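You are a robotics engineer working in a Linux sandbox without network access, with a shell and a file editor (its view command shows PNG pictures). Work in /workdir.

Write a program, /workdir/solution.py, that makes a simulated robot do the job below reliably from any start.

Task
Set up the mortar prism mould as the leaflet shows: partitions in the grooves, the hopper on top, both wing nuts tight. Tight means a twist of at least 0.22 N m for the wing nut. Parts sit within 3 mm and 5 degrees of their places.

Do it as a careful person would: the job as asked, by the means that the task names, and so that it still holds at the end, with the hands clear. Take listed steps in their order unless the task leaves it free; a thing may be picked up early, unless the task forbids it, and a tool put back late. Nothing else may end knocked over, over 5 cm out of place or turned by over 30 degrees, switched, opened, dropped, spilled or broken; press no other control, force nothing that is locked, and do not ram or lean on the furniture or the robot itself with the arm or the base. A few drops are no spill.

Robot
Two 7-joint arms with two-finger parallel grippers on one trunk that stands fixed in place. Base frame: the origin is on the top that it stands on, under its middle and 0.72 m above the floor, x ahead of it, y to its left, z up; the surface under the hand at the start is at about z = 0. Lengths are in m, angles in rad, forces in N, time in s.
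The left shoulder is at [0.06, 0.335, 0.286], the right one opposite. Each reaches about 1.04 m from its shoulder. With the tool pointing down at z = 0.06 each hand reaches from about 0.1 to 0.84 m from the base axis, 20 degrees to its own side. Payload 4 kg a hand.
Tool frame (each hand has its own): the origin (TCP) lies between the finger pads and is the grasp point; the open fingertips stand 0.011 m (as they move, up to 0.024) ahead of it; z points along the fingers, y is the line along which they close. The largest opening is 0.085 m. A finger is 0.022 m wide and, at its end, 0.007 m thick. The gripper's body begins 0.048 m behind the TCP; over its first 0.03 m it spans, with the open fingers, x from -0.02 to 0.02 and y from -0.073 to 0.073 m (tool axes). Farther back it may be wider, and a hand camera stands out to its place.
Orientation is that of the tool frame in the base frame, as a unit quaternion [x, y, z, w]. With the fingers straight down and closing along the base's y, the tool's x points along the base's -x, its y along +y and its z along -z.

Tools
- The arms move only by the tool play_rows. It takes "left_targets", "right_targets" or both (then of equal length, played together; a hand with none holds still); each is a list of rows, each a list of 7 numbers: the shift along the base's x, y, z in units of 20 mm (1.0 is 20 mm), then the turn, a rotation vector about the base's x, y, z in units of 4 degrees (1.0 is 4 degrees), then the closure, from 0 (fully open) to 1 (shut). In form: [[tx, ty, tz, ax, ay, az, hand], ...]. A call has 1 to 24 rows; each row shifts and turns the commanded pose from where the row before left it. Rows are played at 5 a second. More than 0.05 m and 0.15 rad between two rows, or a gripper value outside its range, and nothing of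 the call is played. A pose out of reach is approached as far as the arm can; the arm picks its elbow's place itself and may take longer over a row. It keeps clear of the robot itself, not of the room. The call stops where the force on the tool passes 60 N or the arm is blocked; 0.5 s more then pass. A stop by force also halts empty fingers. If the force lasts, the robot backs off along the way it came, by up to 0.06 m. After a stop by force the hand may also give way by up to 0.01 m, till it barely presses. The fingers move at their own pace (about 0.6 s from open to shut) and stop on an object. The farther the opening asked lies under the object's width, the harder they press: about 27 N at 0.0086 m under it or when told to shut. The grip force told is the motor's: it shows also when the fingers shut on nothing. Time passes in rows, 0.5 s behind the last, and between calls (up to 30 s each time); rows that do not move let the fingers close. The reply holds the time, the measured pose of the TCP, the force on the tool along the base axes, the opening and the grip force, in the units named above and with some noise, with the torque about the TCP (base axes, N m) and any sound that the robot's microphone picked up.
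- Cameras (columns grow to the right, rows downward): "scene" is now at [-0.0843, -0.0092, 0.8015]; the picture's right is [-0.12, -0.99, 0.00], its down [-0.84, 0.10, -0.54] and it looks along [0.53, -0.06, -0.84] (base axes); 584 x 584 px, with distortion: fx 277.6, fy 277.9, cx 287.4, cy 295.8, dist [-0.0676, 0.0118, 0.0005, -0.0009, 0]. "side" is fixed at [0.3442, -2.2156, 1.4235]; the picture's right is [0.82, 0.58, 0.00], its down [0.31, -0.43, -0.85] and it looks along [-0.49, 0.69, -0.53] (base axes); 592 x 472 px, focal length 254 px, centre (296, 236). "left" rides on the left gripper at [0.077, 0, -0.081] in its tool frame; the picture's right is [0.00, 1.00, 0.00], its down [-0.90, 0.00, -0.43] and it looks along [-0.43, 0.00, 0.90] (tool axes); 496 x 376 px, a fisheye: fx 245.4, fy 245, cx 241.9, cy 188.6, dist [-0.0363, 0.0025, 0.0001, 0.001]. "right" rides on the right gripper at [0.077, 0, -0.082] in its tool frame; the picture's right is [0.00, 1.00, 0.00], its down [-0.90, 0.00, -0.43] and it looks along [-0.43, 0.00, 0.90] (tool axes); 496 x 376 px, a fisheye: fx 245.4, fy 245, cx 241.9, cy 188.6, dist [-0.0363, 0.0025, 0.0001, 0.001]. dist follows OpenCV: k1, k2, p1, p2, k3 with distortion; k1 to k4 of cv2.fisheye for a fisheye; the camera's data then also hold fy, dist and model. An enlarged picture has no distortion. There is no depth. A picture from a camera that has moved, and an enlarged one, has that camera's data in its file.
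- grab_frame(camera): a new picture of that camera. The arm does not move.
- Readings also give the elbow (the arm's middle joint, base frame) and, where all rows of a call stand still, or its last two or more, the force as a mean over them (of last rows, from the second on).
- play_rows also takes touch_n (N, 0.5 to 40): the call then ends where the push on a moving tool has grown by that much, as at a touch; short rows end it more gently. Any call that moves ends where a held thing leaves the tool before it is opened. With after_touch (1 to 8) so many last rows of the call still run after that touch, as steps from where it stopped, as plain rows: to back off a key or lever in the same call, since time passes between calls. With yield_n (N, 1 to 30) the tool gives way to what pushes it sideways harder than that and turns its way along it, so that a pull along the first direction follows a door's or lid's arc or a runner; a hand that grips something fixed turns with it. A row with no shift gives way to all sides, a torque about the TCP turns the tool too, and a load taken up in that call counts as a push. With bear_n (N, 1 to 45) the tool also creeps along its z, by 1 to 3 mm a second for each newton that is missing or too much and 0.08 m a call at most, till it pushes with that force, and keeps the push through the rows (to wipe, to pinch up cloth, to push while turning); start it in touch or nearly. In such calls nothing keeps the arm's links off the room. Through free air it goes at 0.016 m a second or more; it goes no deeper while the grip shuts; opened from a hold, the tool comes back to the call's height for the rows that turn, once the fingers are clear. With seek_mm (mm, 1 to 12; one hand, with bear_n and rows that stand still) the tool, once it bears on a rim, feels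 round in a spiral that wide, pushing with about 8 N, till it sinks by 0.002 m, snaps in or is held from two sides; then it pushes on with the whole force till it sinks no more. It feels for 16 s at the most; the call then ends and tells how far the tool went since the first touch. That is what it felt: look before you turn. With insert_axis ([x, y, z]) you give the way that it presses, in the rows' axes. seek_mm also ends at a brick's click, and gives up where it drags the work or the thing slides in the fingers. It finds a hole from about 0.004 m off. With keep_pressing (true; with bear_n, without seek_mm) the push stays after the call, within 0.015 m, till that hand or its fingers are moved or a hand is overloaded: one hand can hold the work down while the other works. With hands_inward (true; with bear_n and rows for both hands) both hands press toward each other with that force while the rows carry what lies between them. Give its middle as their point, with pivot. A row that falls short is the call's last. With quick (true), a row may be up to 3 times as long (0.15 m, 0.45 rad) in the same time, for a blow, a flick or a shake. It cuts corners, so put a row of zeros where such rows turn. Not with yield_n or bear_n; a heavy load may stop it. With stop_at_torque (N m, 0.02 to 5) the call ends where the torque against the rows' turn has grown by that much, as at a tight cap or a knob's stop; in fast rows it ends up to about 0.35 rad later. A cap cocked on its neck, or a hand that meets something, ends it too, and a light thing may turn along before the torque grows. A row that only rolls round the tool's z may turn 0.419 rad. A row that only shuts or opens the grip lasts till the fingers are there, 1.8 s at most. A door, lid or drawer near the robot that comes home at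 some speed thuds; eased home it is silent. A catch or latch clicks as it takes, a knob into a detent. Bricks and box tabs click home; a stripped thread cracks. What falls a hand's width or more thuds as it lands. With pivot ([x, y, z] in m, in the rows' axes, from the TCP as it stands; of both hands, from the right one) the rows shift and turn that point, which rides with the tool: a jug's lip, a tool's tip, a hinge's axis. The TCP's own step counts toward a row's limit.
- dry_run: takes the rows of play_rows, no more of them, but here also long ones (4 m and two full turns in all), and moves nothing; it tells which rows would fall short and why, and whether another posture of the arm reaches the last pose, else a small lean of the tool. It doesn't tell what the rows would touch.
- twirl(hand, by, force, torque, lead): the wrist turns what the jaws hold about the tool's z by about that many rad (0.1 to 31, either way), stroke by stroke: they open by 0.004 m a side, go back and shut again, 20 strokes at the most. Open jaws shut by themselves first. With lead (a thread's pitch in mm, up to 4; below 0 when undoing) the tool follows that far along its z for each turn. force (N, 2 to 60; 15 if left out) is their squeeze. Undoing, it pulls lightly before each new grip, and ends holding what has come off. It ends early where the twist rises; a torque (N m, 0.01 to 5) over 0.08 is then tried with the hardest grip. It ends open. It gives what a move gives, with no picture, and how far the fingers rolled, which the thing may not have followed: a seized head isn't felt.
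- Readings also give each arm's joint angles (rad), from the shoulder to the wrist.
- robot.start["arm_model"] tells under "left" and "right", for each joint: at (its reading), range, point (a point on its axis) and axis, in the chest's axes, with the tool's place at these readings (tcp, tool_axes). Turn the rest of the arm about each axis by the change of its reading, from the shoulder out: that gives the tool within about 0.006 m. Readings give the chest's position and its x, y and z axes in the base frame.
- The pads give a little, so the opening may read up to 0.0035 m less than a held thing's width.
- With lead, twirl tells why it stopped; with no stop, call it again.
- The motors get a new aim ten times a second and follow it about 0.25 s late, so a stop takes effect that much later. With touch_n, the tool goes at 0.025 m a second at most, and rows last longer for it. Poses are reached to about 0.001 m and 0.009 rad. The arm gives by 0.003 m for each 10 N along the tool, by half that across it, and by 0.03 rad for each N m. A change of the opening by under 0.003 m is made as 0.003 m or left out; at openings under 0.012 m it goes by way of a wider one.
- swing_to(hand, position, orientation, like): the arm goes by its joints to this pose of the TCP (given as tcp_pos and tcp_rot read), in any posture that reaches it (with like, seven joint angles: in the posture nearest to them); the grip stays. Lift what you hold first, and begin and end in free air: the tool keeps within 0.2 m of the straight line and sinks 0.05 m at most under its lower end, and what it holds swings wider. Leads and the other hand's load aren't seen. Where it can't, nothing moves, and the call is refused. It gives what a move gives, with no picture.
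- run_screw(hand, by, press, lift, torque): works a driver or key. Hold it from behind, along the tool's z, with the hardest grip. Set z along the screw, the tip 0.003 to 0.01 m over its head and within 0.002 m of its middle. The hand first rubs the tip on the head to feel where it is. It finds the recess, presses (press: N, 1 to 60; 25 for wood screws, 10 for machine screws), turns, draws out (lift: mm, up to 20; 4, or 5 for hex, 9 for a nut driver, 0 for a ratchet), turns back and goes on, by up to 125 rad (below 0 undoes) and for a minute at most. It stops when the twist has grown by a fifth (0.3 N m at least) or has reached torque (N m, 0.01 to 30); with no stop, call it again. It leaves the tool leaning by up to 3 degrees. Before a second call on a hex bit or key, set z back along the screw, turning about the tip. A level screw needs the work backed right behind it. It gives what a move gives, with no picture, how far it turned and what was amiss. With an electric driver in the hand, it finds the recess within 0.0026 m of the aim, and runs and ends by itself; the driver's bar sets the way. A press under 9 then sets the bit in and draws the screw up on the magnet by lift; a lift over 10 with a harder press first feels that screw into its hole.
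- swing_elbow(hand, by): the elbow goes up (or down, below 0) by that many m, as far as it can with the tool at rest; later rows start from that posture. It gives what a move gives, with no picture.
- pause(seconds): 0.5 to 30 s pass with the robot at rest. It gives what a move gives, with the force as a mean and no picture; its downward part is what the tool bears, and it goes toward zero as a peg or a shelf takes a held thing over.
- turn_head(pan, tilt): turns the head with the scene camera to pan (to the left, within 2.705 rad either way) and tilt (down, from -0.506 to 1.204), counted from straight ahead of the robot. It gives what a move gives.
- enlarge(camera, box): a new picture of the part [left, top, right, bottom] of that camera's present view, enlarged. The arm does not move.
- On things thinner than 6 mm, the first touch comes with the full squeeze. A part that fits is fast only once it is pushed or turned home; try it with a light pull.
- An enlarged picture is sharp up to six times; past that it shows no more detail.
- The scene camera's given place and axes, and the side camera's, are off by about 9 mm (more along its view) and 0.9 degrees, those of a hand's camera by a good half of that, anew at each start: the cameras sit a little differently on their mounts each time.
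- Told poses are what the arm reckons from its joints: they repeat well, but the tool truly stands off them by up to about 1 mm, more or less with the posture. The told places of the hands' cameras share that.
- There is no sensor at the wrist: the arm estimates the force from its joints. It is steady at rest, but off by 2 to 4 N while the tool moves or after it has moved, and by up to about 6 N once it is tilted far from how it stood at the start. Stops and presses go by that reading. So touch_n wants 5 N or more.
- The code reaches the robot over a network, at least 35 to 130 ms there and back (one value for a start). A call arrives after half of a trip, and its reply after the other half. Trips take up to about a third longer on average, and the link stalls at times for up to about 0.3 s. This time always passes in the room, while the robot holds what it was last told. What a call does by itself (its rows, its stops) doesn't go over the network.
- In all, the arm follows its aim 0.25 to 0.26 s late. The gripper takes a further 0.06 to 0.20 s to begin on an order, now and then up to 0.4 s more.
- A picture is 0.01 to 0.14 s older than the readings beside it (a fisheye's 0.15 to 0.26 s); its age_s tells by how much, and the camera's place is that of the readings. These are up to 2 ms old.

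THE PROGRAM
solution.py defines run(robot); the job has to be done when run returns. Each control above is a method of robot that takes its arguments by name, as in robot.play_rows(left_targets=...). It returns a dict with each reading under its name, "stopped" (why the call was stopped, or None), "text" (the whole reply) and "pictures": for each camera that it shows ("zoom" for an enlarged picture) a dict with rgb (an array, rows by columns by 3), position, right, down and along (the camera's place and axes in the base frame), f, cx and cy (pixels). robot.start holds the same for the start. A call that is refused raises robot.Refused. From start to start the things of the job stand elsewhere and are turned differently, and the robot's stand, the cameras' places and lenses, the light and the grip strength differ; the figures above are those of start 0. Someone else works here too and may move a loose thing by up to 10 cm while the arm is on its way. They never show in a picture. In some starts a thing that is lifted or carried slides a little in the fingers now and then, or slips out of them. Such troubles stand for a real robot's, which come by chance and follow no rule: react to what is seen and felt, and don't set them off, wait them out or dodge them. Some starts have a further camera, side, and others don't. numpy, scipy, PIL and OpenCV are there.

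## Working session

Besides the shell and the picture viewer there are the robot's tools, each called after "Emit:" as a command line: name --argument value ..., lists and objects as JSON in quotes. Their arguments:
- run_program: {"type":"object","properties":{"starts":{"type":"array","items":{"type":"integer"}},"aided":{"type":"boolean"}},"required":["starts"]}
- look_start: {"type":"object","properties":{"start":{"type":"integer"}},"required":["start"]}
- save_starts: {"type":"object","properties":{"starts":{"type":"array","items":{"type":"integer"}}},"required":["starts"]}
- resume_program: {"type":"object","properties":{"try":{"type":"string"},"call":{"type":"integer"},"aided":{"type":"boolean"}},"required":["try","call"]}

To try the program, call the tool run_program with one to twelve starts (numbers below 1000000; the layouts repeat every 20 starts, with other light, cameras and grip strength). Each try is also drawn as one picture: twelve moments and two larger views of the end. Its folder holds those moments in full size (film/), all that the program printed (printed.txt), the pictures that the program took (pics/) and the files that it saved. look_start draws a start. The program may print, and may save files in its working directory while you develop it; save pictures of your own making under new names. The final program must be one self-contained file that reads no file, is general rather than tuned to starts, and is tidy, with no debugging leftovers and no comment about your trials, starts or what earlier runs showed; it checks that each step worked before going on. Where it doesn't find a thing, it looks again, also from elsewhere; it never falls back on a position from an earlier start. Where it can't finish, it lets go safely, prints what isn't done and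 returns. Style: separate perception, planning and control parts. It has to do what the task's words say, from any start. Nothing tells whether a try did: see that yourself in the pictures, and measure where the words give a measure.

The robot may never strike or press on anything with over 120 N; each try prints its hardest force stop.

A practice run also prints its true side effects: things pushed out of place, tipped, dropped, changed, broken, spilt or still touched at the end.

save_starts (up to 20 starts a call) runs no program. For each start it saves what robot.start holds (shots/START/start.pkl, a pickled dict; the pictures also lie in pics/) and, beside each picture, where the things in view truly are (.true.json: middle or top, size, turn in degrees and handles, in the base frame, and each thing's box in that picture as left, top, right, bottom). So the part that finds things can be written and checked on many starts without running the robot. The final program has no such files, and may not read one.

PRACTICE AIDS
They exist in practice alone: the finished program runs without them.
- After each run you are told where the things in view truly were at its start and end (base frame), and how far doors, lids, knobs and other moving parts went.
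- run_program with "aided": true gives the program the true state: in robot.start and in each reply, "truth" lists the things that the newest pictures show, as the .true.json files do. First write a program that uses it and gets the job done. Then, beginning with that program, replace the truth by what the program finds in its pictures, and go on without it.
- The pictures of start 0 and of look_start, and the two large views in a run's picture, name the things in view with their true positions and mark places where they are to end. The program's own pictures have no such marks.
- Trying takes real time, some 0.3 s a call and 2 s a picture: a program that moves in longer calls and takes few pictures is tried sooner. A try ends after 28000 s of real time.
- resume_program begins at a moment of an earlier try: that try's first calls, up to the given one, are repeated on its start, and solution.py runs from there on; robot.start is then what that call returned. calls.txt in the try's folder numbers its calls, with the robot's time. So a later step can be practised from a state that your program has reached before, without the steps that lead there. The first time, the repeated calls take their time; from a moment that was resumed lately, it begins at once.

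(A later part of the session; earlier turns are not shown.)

```bash
cd /workdir/dev; cat src/r_scene.py src/s_plan.py
```

```text
# ======================================================================
# Planning: the scene, the leaflet's steps, and ways to hold each part
# ======================================================================

BENCH = box(-1, 2, -2, 2, -1, 0)
HALF_TURN = turn(Z, np.pi)
TIPPING_TILT = 33 * DEG


class Slot:
    """A part's place in the base plate's frame. From `depth` above it the part can touch the mould."""

    def __init__(self, kind, seat, depth):
        self.kind, self.seat, self.depth = kind, seat, depth
        self.thing, self.tight = None, False

    @property
    def done(self):
        return bool(self.thing) and (self.tight or self.kind is not NUT)

    @property
    def gap(self):
        """How far a nut on its stud is above its sleeve."""
        return self.thing.pose[2, 3] - SLEEVE_TOP


def leaflet_steps():
    plates, rim = BASE_TOP + PLATE_HEIGHT / 2, BASE_TOP + PLATE_HEIGHT
    ears = rim + EAR_THICKNESS
    return [[Slot(END_PLATE, turn(Z, yaw) @ shift(0, -PIN_Y, plates), PIN_TOP - BASE_TOP) for yaw in (0, np.pi)],
            [Slot(PARTITION, flat_pose(x, 0, plates, np.pi / 2), PLATE_HEIGHT) for x in GROOVES],
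            [Slot(HOPPER, flat_pose(0, 0, rim, np.pi / 2), STUD_TOP - rim)],
            [Slot(SLEEVE, shift(0, y, ears + SLEEVE_HEIGHT / 2), STUD_TOP - ears) for y in (-STUD_Y, STUD_Y)],
            [Slot(NUT, shift(0, y, STUD_TOP - 4 * MM), 4 * MM) for y in (-STUD_Y, STUD_Y)]]


class Scene:
    """What is known of the room, the base plate, the loose parts and those set in their slots."""

    def __init__(self):
        self.room, self.base, self.things = Solids(), None, []
        self.steps, self.failures, self.mishaps = leaflet_steps(), [], []
        self.spots, self.elbow_room = np.empty((0, 3)), np.empty(0)

    @property
    def slots(self):
        return [slot for step in self.steps for slot in step]

    def vacant(self, kind):
        return [slot for slot in self.slots if slot.kind is kind and not slot.thing]

    def open_slots(self):
        """The unfinished slots of the leaflet's first unfinished step."""
        return next(filter(None, ([slot for slot in step if not slot.done] for step in self.steps)), [])

    def assembled(self):
        return [self.base] + [slot.thing for slot in self.slots if slot.thing]

    def wanted(self):
        return {kind: len(self.vacant(kind)) for kind in PARTS}

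    def fixed(self):
        return self.room + union(thing.solids for thing in self.assembled())

    def obstacles(self, without=None):
        return self.fixed() + union(thing.solids for thing in self.things if thing is not without)

    def mould(self):
        """All that is assembled, as one shape in the base plate's frame."""
        back = inverse(self.base.frame)
        return Group([(thing.kind.shape, back @ thing.pose) for thing in self.assembled()])

    def seat(self, slot):
        """Where the slot's part has to go. Partitions follow the end plates, which have play on their pins."""
        seat = self.base.frame @ slot.seat
        if slot.kind is PARTITION:
            ends = []
            for plate in (other.thing for other in self.steps[0]):
                grooves = apply(plate.pose, [(x, 0, 0) for x in GROOVES])
                ends.append(grooves[np.linalg.norm(grooves - seat[:3, 3], axis=1).argmin()])
            way = ends[1] - ends[0]
            seat = flat_pose(*np.mean(ends, axis=0)[:2], seat[2, 3], np.arctan2(way[1], way[0]))
        return seat

    def way_round(self, start, end):
        """Places to pass between two others, so that a small part is not carried over the mould's open cells."""
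        cells = box(-0.1, 0.1, -0.105, 0.105, -1, 1).at(self.base.frame)
        corners = apply(self.base.frame, lattice([-0.125, 0.125], [-0.135, 0.135], [0]))
        ways = [np.array([start, *via, end]) * (1, 1, 0) for count in range(3) for via in itertools.permutations(corners, count)]
        ways = [way for way in ways if not any(cells.hide(b[None], a)[0] for a, b in zip(way, way[1:]))]
        return min(ways, key=lambda way: np.linalg.norm(np.diff(way, axis=0), axis=1).sum(), default=[])[1:-1]

    def bare_round(self, points):
        """How far the bare bench top reaches round the points, at the least."""
        nearest = np.linalg.norm(self.spots[:, None, :2] - points[::1 + len(points) // 40, :2], axis=2).argmin(axis=0)
        return self.elbow_room[nearest].min()

    def bareness(self, place):
        """How far the bare bench top reaches round the spots near a place, on average."""
        return self.elbow_room[np.linalg.norm(self.spots[:, :2] - place[:2], axis=1) < 0.06].mean()

    def replace(self, thing, other=None):
        self.things = [t for t in self.things if t is not thing] + [other] * bool(other)

    def supposing(self, thing, other):
        """This scene with one loose thing put in another's stead."""
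        scene = copy.copy(self)
        scene.replace(thing, other)
        return scene

    def when_due(self, kind):
        """This scene as it will be when the turn of that kind of part has come."""
        scene = copy.copy(self)
        scene.steps = [[copy.copy(slot) for slot in step] for step in self.steps]
        for slot in itertools.takewhile(lambda slot: slot.kind is not kind, scene.slots):
            slot.thing = slot.thing or standing(slot.kind, scene.seat(slot))
            scene.things = [thing for thing in scene.things if thing.kind is not slot.kind]
        return scene


def standing(kind, part):
    """The thing for an upright part at that pose."""
    rest = kind.rests[0]
    frame = part @ inverse(rest.lay)
    return Thing(kind, rest, frame, 1.0, frame[2, 3] - rest.height)


def symmetries(kind, flips=False):
    """The turns that leave a part looking the same; with `flips`, also those that stand it on its head."""
    count = {END_PLATE: 1, SLEEVE: 12}.get(kind, 2)
    turns = [turn(Z, 2 * np.pi * i / count) for i in range(count)]
    return turns + [S @ turn(Y, np.pi) for S in turns if flips and kind not in (HOPPER, NUT)]


class Grip:
    """A way to hold a part. `contact` is the middle of the pads' touch, with the tool's axes, in the part's frame.

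    The pads cover the length `bite` of the part, and `width` of it lies between them. Where the hand cannot
    set the part down upright, `tipped` stands it on its rim, so near upright that it rights itself when let go.
    """

    def __init__(self, contact, bite, width, cost=0.0, rolls=(0,)):
        self.contact, self.bite, self.width, self.cost, self.rolls = contact, bite, width, cost, rolls
        self.tool, self.tipped = self.rolled(0), None

    @property
    def across(self):
        """Whether the jaws close along the part's z, as on the edges of a plate."""
        return bool(abs(self.contact[2, 1]) > 0.7)

    def rolled(self, roll):
        """The tool's pose; with a roll about the part's x, the closing jaws tip the part to suit them."""
        centre = pose(self.contact[:3, 3])
        tip = shift(0, 0, self.bite / 2 - tip_ahead(self.width))
        return centre @ turn(X, roll) @ inverse(centre) @ self.contact @ tip


def from_above(x, top, bite, width, pitch, cost, rolls=(0,)):
    contact = shift(x, 0, top - bite / 2 * np.cos(pitch)) @ DOWN @ turn(Y, pitch)
    return Grip(contact, bite, width, cost + abs(pitch) / (30 * DEG), rolls)


def grips_for(kind):
    """The grips in which a part can be set into the mould."""
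    pitches = np.array([0, -12, 12, -25, 25, -35, 35]) * DEG
    if kind is HOPPER:
        return [from_above(0, HOPPER_HEIGHT, 0.018, 0.056, pitch, 0) for pitch in pitches[:5]]
    if kind is SLEEVE:
        return [from_above(0, SLEEVE_HEIGHT / 2, bite, 2 * SLEEVE_RADIUS, pitch, 200 * (0.016 - bite))
                for bite in (0.016, 0.010) for pitch in (*pitches, -50 * DEG, 50 * DEG)]
    if kind is NUT:
        return [from_above(0, HUB_HEIGHT, 0.010, 2 * HUB_RADIUS, 0, 0)]
    rolls = np.array([0, -10, 10, -18, 18, -26, 26, -34, 34, -42, 42]) * DEG
    grips = [from_above(x, PLATE_HEIGHT / 2, bite, THICKNESS[kind], pitch, 120 * (abs(x) + 0.02 - bite), rolls)
             for x in ((0, -0.012, 0.012) if kind is PARTITION else (0,))
             for bite in (0.020, 0.014) for pitch in pitches]
    turned = [Grip(HALF_TURN @ grip.contact, grip.bite, grip.width, grip.cost, rolls) for grip in grips]
    return grips + turned * (kind is END_PLATE)


def edge_grips(kind):
    """Grips for a plate that lies on a face: across its whole width, with the tool rolled against it if need be."""
    half_thick, half_wide, grips = THICKNESS[kind] / 2, PLATE_HEIGHT / 2, []
    for x, pitch, roll, bite, face in itertools.product(
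            (0.016, -0.016, 0, 0.03, -0.03), np.array([0, -12, 12]) * DEG, np.array([0, -6, 6, -15, 15, -28, 28]) * DEG,
            (2 * half_thick - 1.5 * MM, 6 * MM, 4 * MM), (np.eye(4), HALF_TURN)[:1 + (kind is END_PLATE)]):
        sine, cosine = abs(np.sin(roll)), np.cos(roll)
        contact = (face @ turn(X, -np.pi / 2) @ shift(x) @ DOWN @ turn(X, roll) @ turn(Y, pitch)
                   @ shift(0, 0, half_wide * sine - half_thick * cosine + bite / 2))
        cost = 60 * abs(abs(x) - 0.016) + 4 * abs(pitch) + 6 * abs(roll) + 500 * (2 * half_thick - bite)
        grips.append(Grip(contact, bite, 2 * (half_wide * cosine + half_thick * sine), cost))
    return grips


def end_grips(kind):
    """Deep grips near the ends of a standing plate, where a pull has leverage."""
    return [from_above(x, PLATE_HEIGHT / 2, 0.024, THICKNESS[kind], pitch * DEG, 60 * (0.072 - abs(x)))
            for x in (0.072, -0.072, 0.055, -0.055, 0.04, -0.04) for pitch in (0, -12, 12, -25, 25, -35, 35)]


def taking_grips(kind):
    """Grips on the faces of a plate that the other hand holds out, off its middle to make room for both."""
    return [from_above(x, PLATE_HEIGHT / 2, 0.018, THICKNESS[kind], pitch * DEG, 120 * abs(x))
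            for x in np.arange(-0.04, 0.041, 0.0025) for pitch in (0, -12, 12)]


def tipping_grips(kind):
    """Grips for a small part on its side: on the rims of its end faces or, for a sleeve, across its barrel."""
    length, radius, middle = (HUB_HEIGHT, HUB_RADIUS, HUB_HEIGHT / 2) if kind is NUT else (SLEEVE_HEIGHT, SLEEVE_RADIUS, 0)
    axis, grips = shift(0, 0, middle) @ turn(X, np.pi / 2), []
    bite, rolls = 4 * MM, np.array([0, -8, 8, -16, 16])[:3 if kind is NUT else 5] * DEG
    for pitch in (0, -10, 10, -25, 25):
        contact = axis @ turn(Y, pitch * DEG) @ shift(0, 0, bite / 2 - radius)
        grips += [Grip(contact @ side, bite, length, abs(pitch) / 20 + (kind is SLEEVE), rolls) for side in (np.eye(4), HALF_TURN)]
    for lean in (12, 0, 22) * (kind is SLEEVE):
        contact = shift(0, 0, 0.003) @ turn(Y, (90 - lean) * DEG) @ DOWN @ shift(0, 0, -0.001)
        grips += [Grip(contact @ side, 0.010, 2 * radius, abs(lean - 12) / 30, rolls) for side in (np.eye(4), HALF_TURN)]
    for grip in grips:
        out = -grip.tool[:3, 2]
        level = unit(out * (1, 1, 0))
        rim = pose((middle - length / 2) * Z - radius * level)
        grip.tipped = rim @ turn(np.cross(level, Z), TIPPING_TILT - np.arcsin(out[2])) @ inverse(rim)
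    return grips


class Pinch(Grip):
    """A grip in which a small part is only fetched out of a tight place, and laid down as it lay."""


@functools.cache
def pinches(kind):
    """Pinches from all sides: on a sleeve's barrel or end faces; on a nut's hub, both its wing tips or one wing."""
    if kind is SLEEVE:
        sites = [(shift(0, 0, z), 2 * SLEEVE_RADIUS, 0) for z in (0, 0.008)] + [(shift(0.007) @ ON_SIDE, SLEEVE_HEIGHT, 0)]
    else:
        wing = shift(0.0172, 0, 0.0175)
        sites = [(shift(0, 0, HUB_HEIGHT / 2) @ turn(Z, yaw), 2 * HUB_RADIUS, 0) for yaw in (0, -0.5, 0.5)]
        sites += [(shift(0, 0, 0.019) @ turn(Z, np.pi / 2), NUT_SPAN - 0.5 * MM, 0), (wing, WING_THICKNESS, 0.5),
                  (wing @ turn(Y, 0.54) @ turn(Z, np.pi / 2), WING_WIDTH, 1), (shift(0, 0.006, HUB_HEIGHT / 2) @ ON_SIDE, HUB_HEIGHT, 0)]
    grips = [Pinch(site @ turn(Y, angle * DEG) @ side @ shift(aside), bite, width, cost + 100 * (abs(aside) + 0.01 - bite))
             for (site, width, cost), angle, side, aside, bite in itertools.product(
                 sites, range(0, 360, 15), (np.eye(4), HALF_TURN), (0, -0.007, 0.007), (0.01, 0.005))]
    return [grip for grip in grips if body_gap(kind.shape.solids, gripper_spheres(grip.width + 2 * MM), [grip.tool])[0] > -0.2 * MM]


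# ======================================================================
# Planning: picking and placing
# ======================================================================

APPROACH = 0.065
AMPLE_GAP, LEAST_GAP = 5 * MM, 1.5 * MM
CLUTTER_HEIGHT = 0.035
STROKE, NARROW_COST = np.pi, 4
MOST_LEAN, OFFER_TILT, HANDS_APART = 58 * DEG, 45 * DEG, 8 * MM


def backed(tool, by=APPROACH):
    return tool @ shift(0, 0, -by)


def lifted(T, by=APPROACH):
    return moved(T, by * Z)


def stroke(tool):
    """The poses through which the tool turns a nut, with some to spare."""
    return [tool @ turn(Z, share * STROKE) for share in (0.55, 1.1)]


class Stance:
    """A tool pose at which to close or open the jaws, the opening that leaves the most room, and the way out."""

    def __init__(self, tool, opening, way, cost=0.0):
        self.tool, self.opening, self.way, self.cost = tool, opening, way, cost


def roll_cost(roll):
    return 3 * abs(roll) + 12 * roll ** 2


def find_stance(solids, part, grip, roll, way):
    """The stance for a grip on a part at that pose, reached along `way`; None if the hand has no room."""
    tool = part @ grip.rolled(roll)
    shut = gripper_spheres(grip.width)
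    if tool[2, 2] > -0.6 or (carried(shut, [tool])[0, :, 2] - shut.radii).min() < 1.2 * MM:
        return None
    least = body_gap(solids, shut, [tool]).min()
    if least < LEAST_GAP:
        return None
    poses = [way(tool, by) for by in (0, 0.012, 0.03, APPROACH)]
    width, options = grip.width * np.cos(roll) + grip.bite * abs(np.sin(roll)), []
    for play in (0.008, 0.005, 0.0035, 0.0025):
        opening = round(width + 2 * play, 3)
        gap = body_gap(solids, gripper_spheres(opening), poses).min()
        options.append((min(gap, least, 0.8 * play, AMPLE_GAP), opening))
        if gap > 0.8 * play:
            break
    gap, opening = max(options)
    return Stance(tool, opening, way, roll_cost(roll) + 4 * (1 - gap / AMPLE_GAP)) if gap >= LEAST_GAP else None


class Transfer:
    """One arm takes a thing in a grip, and sets it into a slot or lays it down as `result`.

    With no place, it hands the thing over. With no grip, it pushes the thing from the pick to the place.
    """

    def __init__(self, arm, thing, grip, pick, place, cost):
        self.arm, self.thing, self.grip, self.pick, self.place, self.cost = arm, thing, grip, pick, place, cost
        self.slot, self.result = None, None


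def fallen_plate(thing):
    return thing.kind in THICKNESS and thing.rest.name != "upright"
< truncated lines 317-370 >
...ped @ grip.tool, grip.width + (5 * MM if grip.across else 0.012)
        hand, poses = gripper_spheres(opening), [tool, backed(tool, 0.02), backed(tool), lifted(tool, 0.02)]
        centres = apply(tool, hand.centres)
        low = centres[centres[:, 2] - hand.radii < CLUTTER_HEIGHT]
        if body_gap(solids, hand, poses).min() < AMPLE_GAP or self.scene.bare_round(low) < 0.015:
            return None
        return Stance(tool, opening, backed)

    def transfer(self, thing, grips, goals, depth=0.0, turning=False):
        """The cheapest way to bring a thing to one of the goals and to turn it there, or None."""
        at_pick, at_place = self.near(thing.place, thing), self.near(goals[0][:3, 3], thing)

        @functools.cache
        def can_pick(arm, pick):
            return self.able(arm, thing, [backed(pick.tool), pick.tool, lifted(pick.tool)])

        @functools.cache
        def can_place(arm, place):
            then = stroke(place.tool) if turning else [place.way(place.tool)]
            return self.able(arm, thing, [lifted(place.tool, APPROACH + depth), place.tool, *then])

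        best = None
        for grip in sorted(grips, key=lambda grip: grip.cost):
            if best and best.cost < grip.cost + 1.2:
                break
            places = [place for place in (self.placing(at_place, goal, grip) for goal in goals) if place]
            plans = [Transfer(arm, thing, grip, pick, place,
                              grip.cost + pick.cost + place.cost + self.strain(arm, pick.tool, place.tool, turning))
                     for pick in (self.picks(at_pick, thing, grip) if places else ())
                     for place in places for arm in self.arms]
            plans = sorted((plan for plan in plans if not best or plan.cost < best.cost), key=lambda plan: plan.cost)
            best = next((p for p in plans if can_pick(p.arm, p.pick) and can_place(p.arm, p.place)), best)
        return best

    def into_slot(self, thing):
        """The transfer of a thing into a vacant slot, or None."""
        kind, plans = thing.kind, []
        if thing.rest.name != "upright" and kind is not HOPPER:
            return None
        for slot in self.scene.vacant(kind)[:1 if kind is PARTITION else 2]:
            turns = [turn(Z, yaw) for yaw in np.arange(8) * np.pi / 4] if kind is NUT else symmetries(kind)
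            goals = [self.scene.seat(slot) @ S for S in turns]
            plans.append(self.transfer(thing, grips_for(kind), goals, slot.depth, kind is NUT))
            if plans[-1]:
                plans[-1].slot = slot
        return cheapest(plans)

    @staticmethod
    def carrying(thing):
        """The grips in which a thing can be carried to a resting place."""
        return (tipping_grips if thing.kind in SMALL_PARTS and thing.rest.name != "upright" else grips_for)(thing.kind)

    def graspable(self, thing, worst=np.inf):
        solids = self.near(thing.place, thing)
        return any(pick.cost + grip.cost < worst and self.able(arm, thing, [backed(pick.tool), pick.tool])
                   for grip in self.carrying(thing) for pick in self.picks(solids, thing, grip) for arm in self.arms)

    def resting_places(self, thing, rest):
        """The thing as it could rest on the bare bench or base plate; handy places first."""
        scene, solids = self.scene, self.scene.obstacles(thing)
        seats = np.array([scene.seat(slot)[:3, 3] for slot in scene.vacant(thing.kind)[:1] if thing.kind is not PARTITION]
                         or [scene.base.place])
        spots, room = scene.spots[scene.elbow_room > 0.045], scene.elbow_room[scene.elbow_room > 0.045]
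        way = np.linalg.norm(spots - seats[0], axis=1) + 0.5 * np.linalg.norm(spots - thing.place, axis=1)
        cramped = sum(np.maximum(0.24 - np.linalg.norm((spots - arm.kinematics.shoulder)[:, :2], axis=1), 0) for arm in self.arms)
        spots = spots[np.argsort(way + 3 * (np.maximum(0.2 - spots[:, 0], 0) + cramped) - 4 * np.minimum(room, 0.08))]
        gap = 0.045 if thing.kind in SMALL_PARTS else 0.025
        tried = []
        for spot in [scene.base.place] * (thing.kind is END_PLATE) + list(spots):
            if not within_reach(spot) or any(np.linalg.norm(spot - other) < 0.04 for other in tried):
                continue
            tried.append(spot)
            ground = ground_at(scene.base, spot)
            standing_out = solids.only(solids.corners()[..., 2].max(axis=1) > ground + MM)
            for yaw in yaw_of(thing.frame) + np.array([0, 1, -1, 2, -2, 3, -3, 4]) * np.pi / 4:
                there = Thing(thing.kind, rest, flat_pose(*spot[:2], ground + rest.lowest, yaw), 1.0, ground)
                if standing_out.gaps(there.points).min() > gap and (ground or scene.bare_round(there.points) > 0.025):
                    yield there
            if len(tried) > 60:
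                return

    def staging(self, thing, helpers):
        """A transfer to a resting place from which the helpers can set the thing into its slot, or None."""
        turns = symmetries(thing.kind) if thing.kind is SLEEVE else [np.eye(4)]
        for there in self.resting_places(thing, thing.kind.rests[0]) if self.graspable(thing) else ():
            plan = self.transfer(thing, self.carrying(thing), [there.pose @ S for S in turns])
            sequel = plan and Planner(self.scene.supposing(thing, there).when_due(thing.kind), helpers).into_slot(there)
            if sequel:
                plan.result, plan.cost = there, plan.cost + sequel.cost
                return plan
        return None

    def putting_away(self, arm, thing, grip):
        """A transfer that lays a thing, as the arm holds it, in a resting place; or None."""
        flat = grip.across and thing.kind in THICKNESS
        for there in self.resting_places(thing, thing.rest if isinstance(grip, Pinch) else thing.kind.rests[flat]):
            if flat and (there.pose @ grip.tool)[2, 2] > 0:
                there = askew(thing.kind, there.pose @ HALF_TURN)
            place = self.placing(self.near(there.place, thing), there.pose, grip)
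            if place and self.able(arm, thing, [lifted(place.tool), place.tool, place.way(place.tool)]):
                plan = Transfer(arm, thing, grip, None, place, place.cost)
                plan.result = there
                return plan
        return None

    def freeing(self, thing):
        """A transfer that fetches a small part out of a tight place, or None."""
        taking = self.taking(thing, pinches(thing.kind))
        if not taking:
            return None
        held = askew(thing.kind, taking.pick.tool @ inverse(taking.grip.tool))
        plan = Planner(self.scene.supposing(thing, None), self.arms).putting_away(taking.arm, held, taking.grip)
        if plan:
            plan.thing, plan.pick, plan.cost = thing, taking.pick, taking.cost
        return plan

    def pushing(self, thing, heading, length):
        """The move in which the shut fingers push a thing that far along the x of a level frame, or None."""
        solids, hand, by = self.near(thing.place, thing), gripper_spheres(0), length * heading[:3, 0]
        rear = apply(inverse(heading), thing.points)[:, 0].min()
        floor = max(thing.points[:, 2].min(), 0) + 2.5 * MM
        leans = [(0, 0), *itertools.product((20, 35, 45), range(0, 360, 45))]
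        for (lean, bearing), spin in itertools.product(leans, np.arange(4) * np.pi / 2):
            slant = turn(turn(Z, bearing * DEG)[:3, 0], lean * DEG)
            tool = heading @ shift(rear - 0.016) @ slant @ DOWN @ turn(Z, spin) @ shift(0, 0, -tip_ahead(0))
            tool = lifted(tool, floor - (apply(tool, hand.centres)[:, 2] - hand.radii).min())
            start, end = (Stance(T, 0, backed) for T in (tool, moved(tool, by + 0.008 * unit(by))))
            way_in, way_on = through([backed(tool), tool], 0.015), through([tool, end.tool, backed(end.tool)], 0.015)
            if body_gap(solids + thing.solids, hand, way_in).min() > 2 * MM < body_gap(solids, hand, way_on).min():
                plans = [Transfer(arm, thing, None, start, end, 10 * length + lean / 30 + self.strain(arm, tool, end.tool))
                         for arm in self.arms if self.able(arm, thing, [backed(tool), tool, end.tool])]
                if plans:
                    return cheapest(plans)
        return None

    def shoving(self, thing):
        """The move that pushes a thing along the bench to where it can be taken, or None."""
        kind, solids, plans = thing.kind, self.near(thing.place, thing), []
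        rest = kind.rests[1] if fallen_plate(thing) else thing.rest
        for yaw, length in itertools.product(np.arange(4) * np.pi / 2, (0.04, 0.08, 0.13)):
            heading = flat_pose(*thing.place, yaw_of(thing.frame) + yaw)
            there = Thing(kind, rest, moved(flat_pose(*thing.place, yaw_of(thing.frame)), length * heading[:3, 0]))
            if thing.points[:, 2].min() > 0.02 or overlap(there, solids) or not within_reach(there.place):
                continue
            then = Planner(self.scene.supposing(thing, there), self.arms)
            sequel = then.taking(there, edge_grips(kind) if fallen_plate(thing) else self.carrying(there))
            plan = sequel and self.pushing(thing, heading, length)
            if plan:
                plan.cost += sequel.cost / 2
                plans.append(plan)
        return cheapest(plans)

    def tightening(self, slot):
        """The transfer that takes a nut on its stud and only turns it, or None."""
        scene = copy.copy(self.scene)
        scene.steps = [[other for other in step if other is not slot] for step in scene.steps]
        solids = Planner(scene, self.arms).near(slot.thing.place, None)
        grip = grips_for(NUT)[0]
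        nut = standing(NUT, flat_pose(*self.scene.seat(slot)[:2, 3], SLEEVE_TOP + MM, yaw_of(slot.thing.pose)))
        plans = [Transfer(arm, nut, grip, pick, pick, self.strain(arm, pick.tool, pick.tool, True))
                 for pick in self.picks(solids, nut, grip) for arm in self.arms]
        for plan in plans:
            plan.slot = slot
        return cheapest(p for p in plans if self.able(p.arm, None, [backed(p.pick.tool), p.pick.tool, *stroke(p.pick.tool)]))

    def taking(self, thing, grips):
        """The cheapest transfer that only takes a thing, or None."""
        solids, best = self.near(thing.place, thing), None
        for grip in sorted(grips, key=lambda grip: grip.cost):
            if best and best.cost < grip.cost + 3:
                break
            plans = [Transfer(arm, thing, grip, pick, None, grip.cost + pick.cost / 2 + self.strain(arm, pick.tool, pick.tool))
                     for pick in self.picks(solids, thing, grip) for arm in self.arms]
            best = cheapest([best] + [p for p in plans if (not best or p.cost < best.cost)
                                      and self.able(p.arm, thing, [backed(p.pick.tool), p.pick.tool, lifted(p.pick.tool)])])
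        return best

    def loosenings(self, thing):
        """The transfers that take a plate by an end; first by the one that juts out over the bare bench."""
        if thing.kind not in THICKNESS or thing.place[2] > PLATE_HEIGHT + RACK_HEIGHT:
            return []
        plans = [self.taking(thing, [grip for grip in end_grips(thing.kind) if grip.contact[0, 3] * side > 0]) for side in (-1, 1)]
        return sorted(filter(None, plans), key=lambda plan: plan.cost - 600 * self.scene.bareness(plan.pick.tool[:3, 3]))

    def taking_over(self, giver, tool, links):
        """The other arm's transfer for the plate that the giver holds out, with its tool and links there; or None."""
        taker, kind, solids = giver.other, giver.held.kind, BENCH + self.scene.obstacles()
        part, opening = tool @ giver.held.in_tool, round(THICKNESS[kind] + 0.018, 3)
        hand = gripper_spheres(opening) + gripper_spheres(THICKNESS[kind])
        jaws = (gripper_spheres(PLATE_HEIGHT) + gripper_spheres(PLATE_HEIGHT + 0.012)).at(tool)
        router = Router(taker.kinematics, solids, links, gripper_spheres(opening))
        for grip in sorted(taking_grips(kind), key=lambda grip: grip.cost):
            for S in symmetries(PARTITION, flips=True):
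                T = part @ S @ grip.tool
                if (T[2, 2] < -0.4 and sphere_gap(carried(hand, [T, backed(T, 0.03)]), hand.radii, jaws.centres, jaws.radii).min()
                        > HANDS_APART and len(router.postures(backed(T), [T]))):
                    if kind is END_PLATE and S[1, 1] < 0:
                        grip = Grip(HALF_TURN @ grip.contact, grip.bite, grip.width)
                    return Transfer(taker, standing(kind, T @ inverse(grip.tool)), grip, Stance(T, opening, backed), None, grip.cost)
        return None

    def offers(self, giver):
        """Tool poses at which the giver can hold out its plate, aslant, so that the other arm can take it by its faces."""
        side, (x, y, _) = np.sign(giver.kinematics.shoulder[1]), self.scene.base.place
        router = Router(giver.kinematics, BENCH + self.scene.obstacles(), Spheres([-X], 0), giver.hand())
        for aside, height, ahead, yaw in itertools.product((0.22, -0.22, 0), (0.14, 0.19), (0.03, 0.1), (0, np.pi)):
            part = shift(x + ahead, y + aside, height) @ turn(X, -side * OFFER_TILT) @ DOWN @ turn(Z, yaw)
            roll = np.arcsin(giver.held.in_tool[2, 2]) * np.sign(giver.held.in_tool[1, 2])
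            tool = part @ turn(X, roll / 2)
            postures = router.postures(tool, [backed(tool)]) if router.hand_gap([tool])[0] > 0.03 else ()
            if len(postures):
                centres, radii, _ = link_spheres(giver.kinematics, postures[:1])
                if self.taking_over(giver, tool, Spheres(centres[0], radii)):
                    yield tool

    def next_move(self, things, helpers, early=False):
        """The cheapest move for one of the things: into a slot unless it is `early`, to a resting place, or to the other hand.

        Each way of moving comes with the least that it can cost, and with a surcharge for the moves that must follow it.
        """
        ways = [(0, 0, self.into_slot, [] if early else things),
                (4.5, 0.5, lambda thing: self.staging(thing, helpers), things),
                (7, 5, lambda thing: self.taking(thing, edge_grips(thing.kind)), list(filter(fallen_plate, things))),
                (8, 6.5, self.freeing, [thing for thing in things if thing.kind in SMALL_PARTS]),
                (14, 11, self.shoving, [] if early else things)]
        best = None
        for self.narrow, (least, surcharge, way, suited) in itertools.product((False, True), ways):
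            for thing in suited:
                plan = way(thing) if not best or best.cost > least + NARROW_COST * self.narrow + 2 else None
                if plan:
                    plan.cost += surcharge + NARROW_COST * self.narrow
                best = cheapest([best, plan])
        return best
```

```bash
cd /workdir/dev; sed -n 66,128p src/s_plan.py
```

```text
        self.arm, self.thing, self.grip, self.pick, self.place, self.cost = arm, thing, grip, pick, place, cost
        self.slot, self.result = None, None


def fallen_plate(thing):
    return thing.kind in THICKNESS and thing.rest.name != "upright"


def cheapest(plans):
    return min((plan for plan in plans if plan), key=lambda plan: plan.cost, default=None)


class Planner:
    """Plans the next move of a part, for any of the given arms."""

    def __init__(self, scene, arms):
        self.scene, self.arms, self.narrow = scene, arms, False
        x, y, z = arms[0].kinematics.shoulder
        self.robot = TRUNK + union(cylinder(x, side * y, 0.05, 0, z + 0.06) for side in (-1, 1))

    def able(self, arm, thing, poses):
        """Whether the arm can lead its tool through the poses while the other arm is parked."""
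        solids = BENCH + self.scene.obstacles(thing)
        router = Router(arm.kinematics, solids, arm.other.parked_body, gripper_spheres(0.03))
        if self.narrow:
            router.narrow()
        return len(router.postures(poses[0], poses[1:])) > 0

    def near(self, place, without):
        solids = self.scene.obstacles(without) + self.robot
        return solids.only(solids.gaps(place[None])[:, 0] < 0.3)

    def picks(self, solids, thing, grip):
        for S in symmetries(thing.kind, flips=True):
            lean = tilt_of(thing.pose @ S @ grip.tool @ DOWN) if grip.across else tilt_of(thing.pose @ S)
            if thing.kind in THICKNESS and lean > MOST_LEAN:
                continue
            for roll in grip.rolls[:None if thing.rest.name == "upright" else 7]:
                stance = find_stance(solids, thing.pose @ S, grip, roll, backed)
                if stance:
                    yield stance
                    if stance.cost < roll_cost(roll) + 0.5 and not self.narrow:
                        break

    def strain(self, arm, pick, place, turning=False):
        """The cost of reaching far, of turning the wrist far or near to its limit, and of doing again what went wrong."""
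        shoulder = arm.kinematics.shoulder
        rolls = [wrap(yaw_of(T) - np.arctan2(*(T[:2, 3] - shoulder[:2])[::-1])) for T in (pick, place)]
        reach = sum(np.linalg.norm(T[:2, 3] - shoulder[:2]) for T in (pick, place))
        at_hand = distance(backed(pick), arm.pose) < 0.03 and angle_between(pick, arm.pose) < 0.2
        wrist = 0.15 * abs(rolls[0] - rolls[1]) + 0.1 * sum(np.abs(rolls)) + turning * abs(wrap(rolls[1] - STROKE / 2))
        failed = sum((plan.arm is arm) + 2 * (angle_between(plan.pick.tool, pick) < 0.15)
                     for plan in self.scene.failures if distance(plan.pick.tool, pick) < 0.03)
        return 2 * reach + distance(pick, place) + wrist + failed - 0.5 * at_hand

    def placing(self, solids, goal, grip):
        """The stance for setting a part down at the goal, or None."""
        if grip.tipped is None:
            return find_stance(solids, goal, grip, 0, lifted)
        tool, opening = goal @ grip.tipped @ grip.tool, grip.width + (5 * MM if grip.across else 0.012)
        hand, poses = gripper_spheres(opening), [tool, backed(tool, 0.02), backed(tool), lifted(tool, 0.02)]
        centres = apply(tool, hand.centres)
        low = centres[centres[:, 2] - hand.radii < CLUTTER_HEIGHT]
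```

```bash
cd /workdir/dev; cat src/w_skills.py
```

```text
# ======================================================================
# Control: handling the parts
# ======================================================================

TOUCH, PUSH, SHOVE = 9, 10, 15
HOVER_HIGH, HOVER_LOW = 0.045, 0.012
TIGHT, SNUG, MOST_STROKES, CLEAR_OF_WINGS = 0.45, 2 * MM, 18, NUT_SPAN + 0.012
SEATED, THREADED, DEEP_IN_GROOVES = 2.5 * MM, 2.2 * MM, 0.012
PAD_FRICTION = 0.58
JAW_PLAY = 0.55  # how far the jaws can turn on a nut's hub till they meet its wings
GIVE = 0.15 * MM  # how far the arm gives sideways for each newton
AIM_OFFSETS = 0.7 * MM * np.array([(0, 0), (0, 0), (1, 1), (-1, -1), (1, -1), (-1, 1)])


def turned_since(start, tool):
    """How far a tool that points down has turned clockwise, within a stroke."""
    return wrap(yaw_of(start) - yaw_of(tool) - STROKE / 2) + STROKE / 2


class Fitter(Cell):
    """Takes parts, lays them down and sets them into the mould."""

    def inspect(self, arm, thing):
        """The thing as the hand's camera shows it from close by."""
        arm.rest(1)
        found = recognise(arm.look(thing.points, margin=25), thing, self.scene.obstacles(thing))
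        self.scene.replace(thing)
        if not found:
            raise Lost(f"the {thing.kind.name} is not where it was seen")
        self.scene.things = [other for other in self.scene.things if overlap(other, found.solids) < 0.2] + [found]
        return found

    def look_closer(self, thing):
        """Inspect a thing from where the least of it is hidden."""
        arm = min(self.arms, key=lambda arm: np.linalg.norm(arm.kinematics.shoulder - thing.place))
        solids = self.scene.obstacles(thing)
        goals = [downward(*thing.place + height * Z, yaw) for height in (0.14, 0.19) for yaw in np.arange(8) * np.pi / 4]
        goals.sort(key=lambda T: solids.hide(thing.points, (T @ arm.lens_in_tool)[:3, 3]).mean())
        self.park(arm.other)
        self.go(arm, goals)
        return self.inspect(arm, thing)

    def line_up(self, plan, choose):
        """Bring the hand before the thing, and plan anew for what it sees there till the plan holds."""
        arm = plan.arm
        self.park(arm.other)
        self.ease(arm)
        for _ in range(3):
            arm.set_opening(plan.pick.opening)
            self.go(arm, [backed(plan.pick.tool)], [plan.pick.tool])
            thing = self.inspect(arm, plan.thing)
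            plan = choose(thing, [arm]) if thing.kind is plan.thing.kind else None
            if not plan or distance(backed(plan.pick.tool), arm.pose) < 0.015 > angle_between(plan.pick.tool, arm.pose) / 20:
                break
        return plan

    def grasp(self, plan):
        """Bring the jaws round the thing and close them. They may stop short, if that leaves a hold."""
        arm, stance, grip, thing = plan.arm, plan.pick, plan.grip, plan.thing

        def shortfall():
            return (inverse(arm.pose) @ stance.tool)[2, 3]

        stopped = arm.move(backed(stance.tool, 0.008), 0.008, touch_n=TOUCH) or arm.move(stance.tool, 0.004, touch_n=TOUCH)
        if stopped and thing.kind in THICKNESS and not grip.across and shortfall() < grip.bite - 6 * MM:
            arm.set_opening(0)  # this rights a plate that leans
            arm.set_opening(grip.width + 5 * MM)
            stopped = arm.move(stance.tool, 0.004, touch_n=TOUCH)
        if stopped and shortfall() < grip.bite - (2 * MM if grip.across or thing.kind in SMALL_PARTS else 9 * MM):
            stopped = arm.move(backed(arm.pose, 1.5 * MM + tip_ahead(grip.width) - tip_ahead(arm.opening)))
        if stopped:
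            self.release(arm, stance)
            raise Jammed(f"the jaws do not get round the {thing.kind.name}")
        self.close_on(arm, thing, grip, stance)

    def close_on(self, arm, thing, grip, stance):
        arm.set_opening(0)
        excess = arm.opening - grip.width
        if not -5 * MM < excess < 3 * MM:
            self.release(arm, stance)
            raise (Jammed if excess > 0 else Lost)(f"the jaws do not close on the {thing.kind.name} as planned")
        arm.held = Held(thing.kind, grip, inverse(grip.tool))
        self.scene.replace(thing)

    def take_hold(self, plan):
        plan.arm.set_opening(plan.pick.opening)
        self.go(plan.arm, [backed(plan.pick.tool)], [plan.pick.tool])
        self.grasp(plan)

    def lift_out(self, arm, stance, thing):
        way = backed if thing.kind in SMALL_PARTS else lifted
        if arm.move(way(stance.tool, 0.02), 0.005, touch_n=17) or arm.move(way(stance.tool)):
            arm.move(stance.tool, 0.004, touch_n=TOUCH)
            self.release(arm, stance)
            self.scene.replace(None, thing)
            raise Jammed(f"the {thing.kind.name} does not come free")

    @staticmethod
    def draw_up(arm):
        """Raise the end of a jammed plate by a long, steady pull, no harder than the pads can hold."""
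        start, idle, most = arm.pose, arm.force, PAD_FRICTION * arm.reading("grasp_force")
        for _ in range(80):
            load = arm.force - idle
            if most + load[2] > 0:
                arm.move(moved(arm.pose, (*GIVE * load[:2], np.clip((most + load[2]) / 3, 1.2, 4) * MM)))
            if idle[2] - arm.force[2] > 0.6 * most:
                arm.order("pause", seconds=20)
            say('   pull',round(distance(start,arm.pose)*1e3,1),arm.force-idle,round(most,1))
            if distance(start, arm.pose) > 0.04:
                return

    def work_loose(self, plan):
        """Free a plate, which the arm holds by an end, from what jams it.

        The jaws stay round it on their way to its middle, lest it topple; they may drag it a little.
        """
        arm, grip = plan.arm, plan.grip
        self.draw_up(arm)
        arm.move(lifted(arm.pose, -0.07), 0.004, touch_n=TOUCH)
        middle = Grip(shift(-grip.contact[0, 3]) @ grip.contact, grip.bite, grip.width)
        thing = askew(plan.thing.kind, flat_pose(*arm.part[:2, 3], RACK_HEIGHT + 0.016, yaw_of(arm.part)))
        arm.held = None
        arm.set_opening(grip.width + 8 * MM)
        for _ in range(4):
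            arm.move(thing.pose @ middle.tool, 0.005, touch_n=TOUCH)
            arm.rest(2)
            seen = recognise(arm.look(thing.points, margin=40), thing, self.scene.obstacles()) or thing
            along = (inverse(thing.frame) @ seen.frame)[0, 3]
            thing = askew(thing.kind, thing.pose @ shift(along))
            say('   slid',round(along*1e3,1),six(inverse(thing.pose@middle.tool)@arm.pose))
            if abs((inverse(thing.pose) @ arm.pose @ inverse(middle.tool))[0, 3]) < 6 * MM:
                break
        stance = Stance(arm.pose, plan.pick.opening, backed)
        self.close_on(arm, thing, middle, stance)
        self.lift_out(arm, stance, thing)
        self.refit(arm, jolted=True)

    def refit(self, arm, points=(), jolted=False):
        """Look at the held part, and at further points, and note how the part sits in the jaws.

        A partition shows little but its top edge, so its end under the camera is looked at closely too.
        """
        arm.rest(2)
        kind = arm.held.kind
        views = [arm.look(np.vstack([apply(arm.part, kind.shape.points), *points]))]
        if kind is PARTITION:
            ends = apply(arm.part, lattice([-0.076, 0.076], [0], [-PLATE_HEIGHT / 2, PLATE_HEIGHT / 2]))
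            views.append(arm.look(ends[[np.linalg.norm(ends - views[0].eye, axis=1).argmin()]]))
        fit = fit_held(views, kind, arm.part, arm.pose, self.scene.obstacles(), jolted)
        if fit.support > 0.4:
            arm.held.in_tool = inverse(arm.pose) @ fit.pose
        return [view.hiding(kind.shape.solids.at(arm.part)) for view in views]

    def release(self, arm, stance):
        arm.held = None
        arm.set_opening(stance.opening)
        arm.move(stance.way(arm.pose, 0.012), 0.004)
        arm.move(stance.way(arm.pose, APPROACH - 0.012))

    def carry(self, arm, part, then):
        """Bring the held part to that pose."""
        if arm.held.kind in SMALL_PARTS and self.scene.steps[0][0].thing:
            for place in self.scene.way_round(arm.part[:3, 3], part[:3, 3]):
                with contextlib.suppress(Blocked):
                    self.go(arm, [arm.tool_for(pose(place + height * Z, part[:3, :3])) for height in (0.1, 0.14)])
        self.go(arm, [arm.tool_for(part)], then)

    def lay_down(self, plan):
        arm, goal = plan.arm, plan.place.tool @ inverse(plan.grip.tool)
        self.carry(arm, lifted(goal, HOVER_HIGH), [arm.tool_for(goal)])
        self.refit(arm)
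        if not arm.move(arm.tool_for(lifted(goal, 0.006)), 0.008, touch_n=TOUCH):
            arm.move(arm.tool_for(lifted(goal, -0.001)), 0.002, touch_n=6)
        say('  down',six(arm.pose),arm.force,arm.opening)
        self.release(arm, plan.place)
        truth(self.link,plan.result.kind.name,plan.result.pose)
        self.scene.replace(None, plan.result)

    def let_go(self, arm):
        """Put away what the hand holds; where that cannot be done, lower it onto what is below and open."""
        if arm.held:
            with contextlib.suppress(Setback):
                plan = Planner(self.scene, [arm]).putting_away(arm, askew(arm.held.kind, arm.part), arm.held.grip)
                if plan:
                    self.lay_down(plan)
        if arm.held:
            stance = Stance(arm.pose, arm.opening + 0.012, lifted)
            arm.held = None
            arm.move(lifted(arm.pose, 0.02 - arm.pose[2, 3]), 0.005, touch_n=TOUCH)
            self.release(arm, stance)
            raise Lost("a part had to be let go")

    def hand_over(self, giver):
        """Pass a plate that is held by its edges to the other hand, which takes it by its faces."""
        taker, planner = giver.other, Planner(self.scene, self.arms)
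        offers = list(itertools.islice(planner.offers(giver), 2))
        self.go(giver, offers)
        for look in (True, False):
            plan = planner.taking_over(giver, giver.pose, giver.links())
            if not plan:
                raise Setback("the other hand cannot take the plate over")
            taker.set_opening(plan.pick.opening)
            self.go(taker, [backed(plan.pick.tool)])
            say('  offer',giver.side,six(giver.pose),giver.joints.round(1),taker.joints.round(1),six(plan.grip.tool))
            if look:
                taker.rest(1)
                view = taker.look(apply(giver.part, giver.held.kind.shape.points))
                fit = fit_offered(view, giver.held.kind, giver.part, gripper_solids(giver.opening).at(giver.pose))
                if fit.support < 0.4:
                    raise Setback("the plate does not show in the hand that offers it")
                giver.held.in_tool = inverse(giver.pose) @ fit.pose
        self.grasp(plan)
        say('  taken',six(inverse(plan.pick.tool)@taker.pose),taker.force,giver.force)
        self.release(giver, Stance(giver.pose, PLATE_HEIGHT + 0.012, backed))
        self.park(giver)

    @staticmethod
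    def lead_into_grooves(arm, entry):
        """Dip a partition's far end and nose it into its groove; then let the near end down, wagging it."""
        far = -np.sign(arm.pose[:3, 0] @ entry[:3, 0])
        corner = shift(far * PARTITION_SIZE[0] / 2, 0, -PLATE_HEIGHT / 2)

        def tool(ahead, aside, depth, dip, wag):
            there = shift(far * ahead * MM, aside * MM, -depth * MM) @ turn(Z, wag * DEG) @ turn(Y, far * dip * DEG)
            return arm.tool_for(entry @ corner @ there @ inverse(corner))

        waves = np.sin(np.arange(1, 21) * np.pi / 4)
        arm.play([tool(-6, 0, depth, dip, 0) for depth, dip in ((-3, 0), (-3, 0), (1, 1.6), (6, 3.3), (6, 3.3))]
                 + [tool(ahead, 2 * wave, 6, 3.3, 0) for ahead, wave in zip(np.linspace(-3, 2, 16), waves)])
        say('   nosed',six(inverse(entry)@arm.part),arm.force,arm.reading('moment'))
        arm.play([tool(2, 0, 6, dip, 0.9 * wave) for dip, wave in zip(np.linspace(2.2, 0, 20), waves)] + [tool(0, 0, 8, 0, 0)] * 2)

    def lower_into(self, arm, slot, goal, offset):
        """Aim by pictures of both the part and the mould, and lower the part. Returns the goal as they show it."""
        kind, views = slot.kind, []
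        target = [apply(lifted(goal, by), kind.shape.points) for by in (0, -0.05 * (kind is NUT))]
        for height in (HOVER_HIGH, HOVER_LOW):
            arm.move(arm.tool_for(lifted(goal, slot.depth + height)))
            views = self.refit(arm, target) + views * (kind in SMALL_PARTS)
        frame = fit_mould(views, self.scene, arm.base_frame, kind)
        seen = frame @ inverse(arm.base_frame) @ goal
        goal = seen @ shift(*offset)
        if kind is PARTITION:
            self.lead_into_grooves(arm, lifted(goal, slot.depth))
            say('   felt',six(inverse(lifted(goal, slot.depth))@arm.part),arm.force,arm.reading('moment')); truth(self.link,'partition',arm.part)
        else:
            arm.move(arm.tool_for(lifted(goal, slot.depth + 0.003)))

        def press_down():
            """Lower the part for as long as it sinks; the rubbing of a groove can feel like a touch."""
            for _ in range(5):
                before = arm.part[2, 3]
                arm.move(lifted(arm.pose, goal[2, 3] - before - 0.004), 0.004, touch_n=7)
                if arm.part[2, 3] < goal[2, 3] + SEATED or before - arm.part[2, 3] < 1.5 * MM:
                    break
            return arm.part[2, 3] - goal[2, 3]

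        if SEATED < press_down() < slot.depth + 0.004 and kind is not PARTITION:
            say('   seek from', round((arm.part[2, 3] - goal[2, 3])*1e3,1))
            arm.rest(2, bear_n=PUSH, seek_mm=3, insert_axis=[0, 0, -1])
            press_down()
        return seen

    def start_thread(self, arm, seat):
        """Give the held nut its first half turn. Returns whether it has taken the thread; if not, it is turned back."""
        axis, start = pose(arm.part[:3, 3]), arm.pose

        def turning(first, last):
            return [axis @ turn(Z, -angle) @ inverse(axis) @ start for angle in np.linspace(first, last, 25)[1:]]

        arm.play(turning(0, STROKE), stop_at_torque=0.3)
        arm.move(lifted(arm.pose, seat[2, 3] - arm.part[2, 3]), 0.002, touch_n=7)
        say('started',six(inverse(pose(seat[:3,3]))@arm.part),arm.opening,arm.force,arm.reading('moment'))
        if arm.part[2, 3] < seat[2, 3] + THREADED:
            return True
        arm.play(turning(turned_since(start, arm.pose), 0))
        return False

    def in_grooves(self, arm, seat):
        """Whether both ends of the held partition are so far down their grooves that it slides home when let go."""
        if DEEP_IN_GROOVES < arm.part[2, 3] - seat[2, 3] < PLATE_HEIGHT - 0.01:
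            self.refit(arm, jolted=True)
            say('   stuck',six(inverse(seat)@arm.part))
            return arm.part[2, 3] + abs(arm.part[2, 0]) * PARTITION_SIZE[0] / 2 - seat[2, 3] < PLATE_HEIGHT - 6 * MM
        return arm.part[2, 3] - seat[2, 3] <= DEEP_IN_GROOVES

    def insert(self, arm, slot, goal):
        """Set the held part into its slot. A partition that misses its grooves swings, and has to be grasped anew."""
        kind, goal = slot.kind, arm.base_frame @ inverse(self.scene.base.frame) @ goal
        tool = arm.tool_for(goal)
        self.carry(arm, lifted(goal, slot.depth + HOVER_HIGH), [tool, *stroke(tool) * (kind is NUT)])
        for offset in AIM_OFFSETS[:1 if kind is PARTITION else None]:
            seat = self.lower_into(arm, slot, goal, offset)
            if (self.in_grooves(arm, seat) if kind is PARTITION
                    else arm.part[2, 3] < seat[2, 3] + SEATED and (kind is not NUT or self.start_thread(arm, seat))):
                return
            arm.move(lifted(arm.pose, seat[2, 3] + slot.depth + HOVER_HIGH - arm.part[2, 3]), 0.01)
            self.refit(arm, jolted=True)
        raise Setback(f"the {kind.name} does not go in")

    def confirm(self, arm, slot, part):
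        """Look at a part that was let go in its slot, and note it there if it sits right. Returns its pose as seen."""
        scene = self.scene
        arm.rest(1)
        views = [arm.look(apply(part, slot.kind.shape.points), margin=25)]
        seat = arm.base_frame @ inverse(scene.base.frame) @ scene.seat(slot)
        guesses = [flat_pose(*seat[:2, 3], part[2, 3] if slot.kind is NUT else seat[2, 3], yaw_of(part)), part]
        if slot.kind is NUT:
            guesses += [guesses[0] @ turn(Z, yaw * DEG) for yaw in range(-45, 46, 15)]
        slot.thing = None
        slot.thing, seen = find_seated(views, scene, arm.base_frame, slot, guesses)
        if not slot.thing:
            raise Lost(f"the {slot.kind.name} does not sit right")
        return seen

    @staticmethod
    def pull_tight(arm, start):
        """Turn the nut in the jaws by half a turn at the most, trying the twist wherever it rises. Is it tight?"""
        idle = arm.twist
        for _ in range(12):
            stopped = arm.roll(STROKE - turned_since(start, arm.pose), 0.13, stop_at_torque=0.3)
            for _ in range(8 if stopped else 0):
                arm.roll(0.025)
                say('   twist',round(turned_since(start,arm.pose)/DEG,1),arm.opening,arm.twist,idle)
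                if min(arm.twist, arm.twist - idle) > TIGHT:
                    return True
            if turned_since(start, arm.pose) > STROKE - 0.1:
                break
        return False

    def turn_down(self, arm, tool, free, most):
        """Turn a nut by half turns, the `free` ones briskly; the jaws stay at one height, and the nut sinks between them.

        Returns the angle turned, and whether the nut is tight.
        """
        total, tight = 0.0, False
        for count in range(most):
            if count:
                arm.set_opening(CLEAR_OF_WINGS)
                arm.play([tool @ turn(Z, angle) for angle in np.linspace(STROKE, 0, 11)[1:]])
            arm.set_opening(0)
            if count < free:
                arm.roll(STROKE, stop_at_torque=TIGHT)
            else:
                tight = self.pull_tight(arm, tool)
            turned = turned_since(tool, arm.pose)
            say('stroke',count,free,tool[:3,3]*1e3,round(turned/DEG),arm.opening,arm.force,arm.reading('moment'))
            total += turned
            if tight or turned < STROKE - 0.1:
                break
            tool = moved(tool, GIVE / 2 * arm.force * (1, 1, 0))
        return total, tight

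    def screw_down(self, plan, partner):
        """Run a nut down its stud and tighten it.

        A nut that bears alone would lever the hopper up, so it stops short of its sleeve till its partner is down too.
        """
        arm, slot, tool = plan.arm, plan.slot, plan.pick.tool
        self.park(arm.other)
        arm.set_opening(CLEAR_OF_WINGS)
        self.go(arm, [backed(tool)], [tool, *stroke(tool)])
        nut = self.confirm(arm, slot, arm.base_frame @ inverse(self.scene.base.frame) @ slot.thing.pose)
        tool = min((flat_pose(*nut[:2, 3], SLEEVE_TOP, yaw_of(nut) + yaw) @ plan.grip.tool for yaw in (0, np.pi)),
                   key=lambda T: angle_between(T, tool))
        stance = Stance(tool, CLEAR_OF_WINGS, lifted)
        if arm.move(backed(tool, 0.03)) or arm.move(tool, 0.005, touch_n=TOUCH):
            self.release(arm, stance)
            raise Lost("the jaws do not get round the wing nut")
        free = int((slot.gap - 0.6 * MM) / (PITCH * STROKE / (2 * np.pi)))
        turned, tight = self.turn_down(arm, tool, free, MOST_STROKES if partner.gap < SNUG else free)
        partner.tight &= turned < JAW_PLAY + 0.35
        nut = arm.pose @ inverse(plan.grip.tool)
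        self.release(arm, stance)
        self.confirm(arm, slot, nut)
        truth(self.link,'nut');truth(self.link,'sleeve')
        slot.tight = tight and slot.gap < SNUG
        if tight and not slot.tight:
            raise Setback("a wing nut binds above its sleeve")

    def shove(self, plan):
        """Push a thing along the bench, for as long as it slides easily. It has to be found anew after that."""
        arm, start = plan.arm, plan.pick.tool
        arm.set_opening(0)
        self.go(arm, [backed(start)], [start, plan.place.tool])
        if arm.move(start, 0.005, touch_n=TOUCH):
            arm.move(backed(arm.pose, 2 * MM))
        if arm.pose[2, 3] - start[2, 3] < np.ptp(plan.thing.points[:, 2]) - 4 * MM:
            arm.move(lifted(plan.place.tool, arm.pose[2, 3] - start[2, 3]), 0.005, touch_n=SHOVE)
            arm.move(moved(arm.pose, -0.004 * unit(plan.place.tool[:3, 3] - start[:3, 3])))
        self.release(arm, plan.place)
        raise Lost(f"the {plan.thing.kind.name} had to be pushed out of a tight place")

    def perform(self, plan):
        arm = plan.arm
        if not plan.grip:
            return self.shove(plan)
        self.take_hold(plan)
        self.lift_out(arm, plan.pick, plan.thing)
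        if not plan.place:
            return self.hand_over(arm)
        if not plan.slot:
            return self.lay_down(plan)
        self.insert(arm, plan.slot, plan.place.tool @ inverse(plan.grip.tool))
        part = arm.part
        self.release(arm, plan.place)
        self.confirm(arm, plan.slot, part)
```

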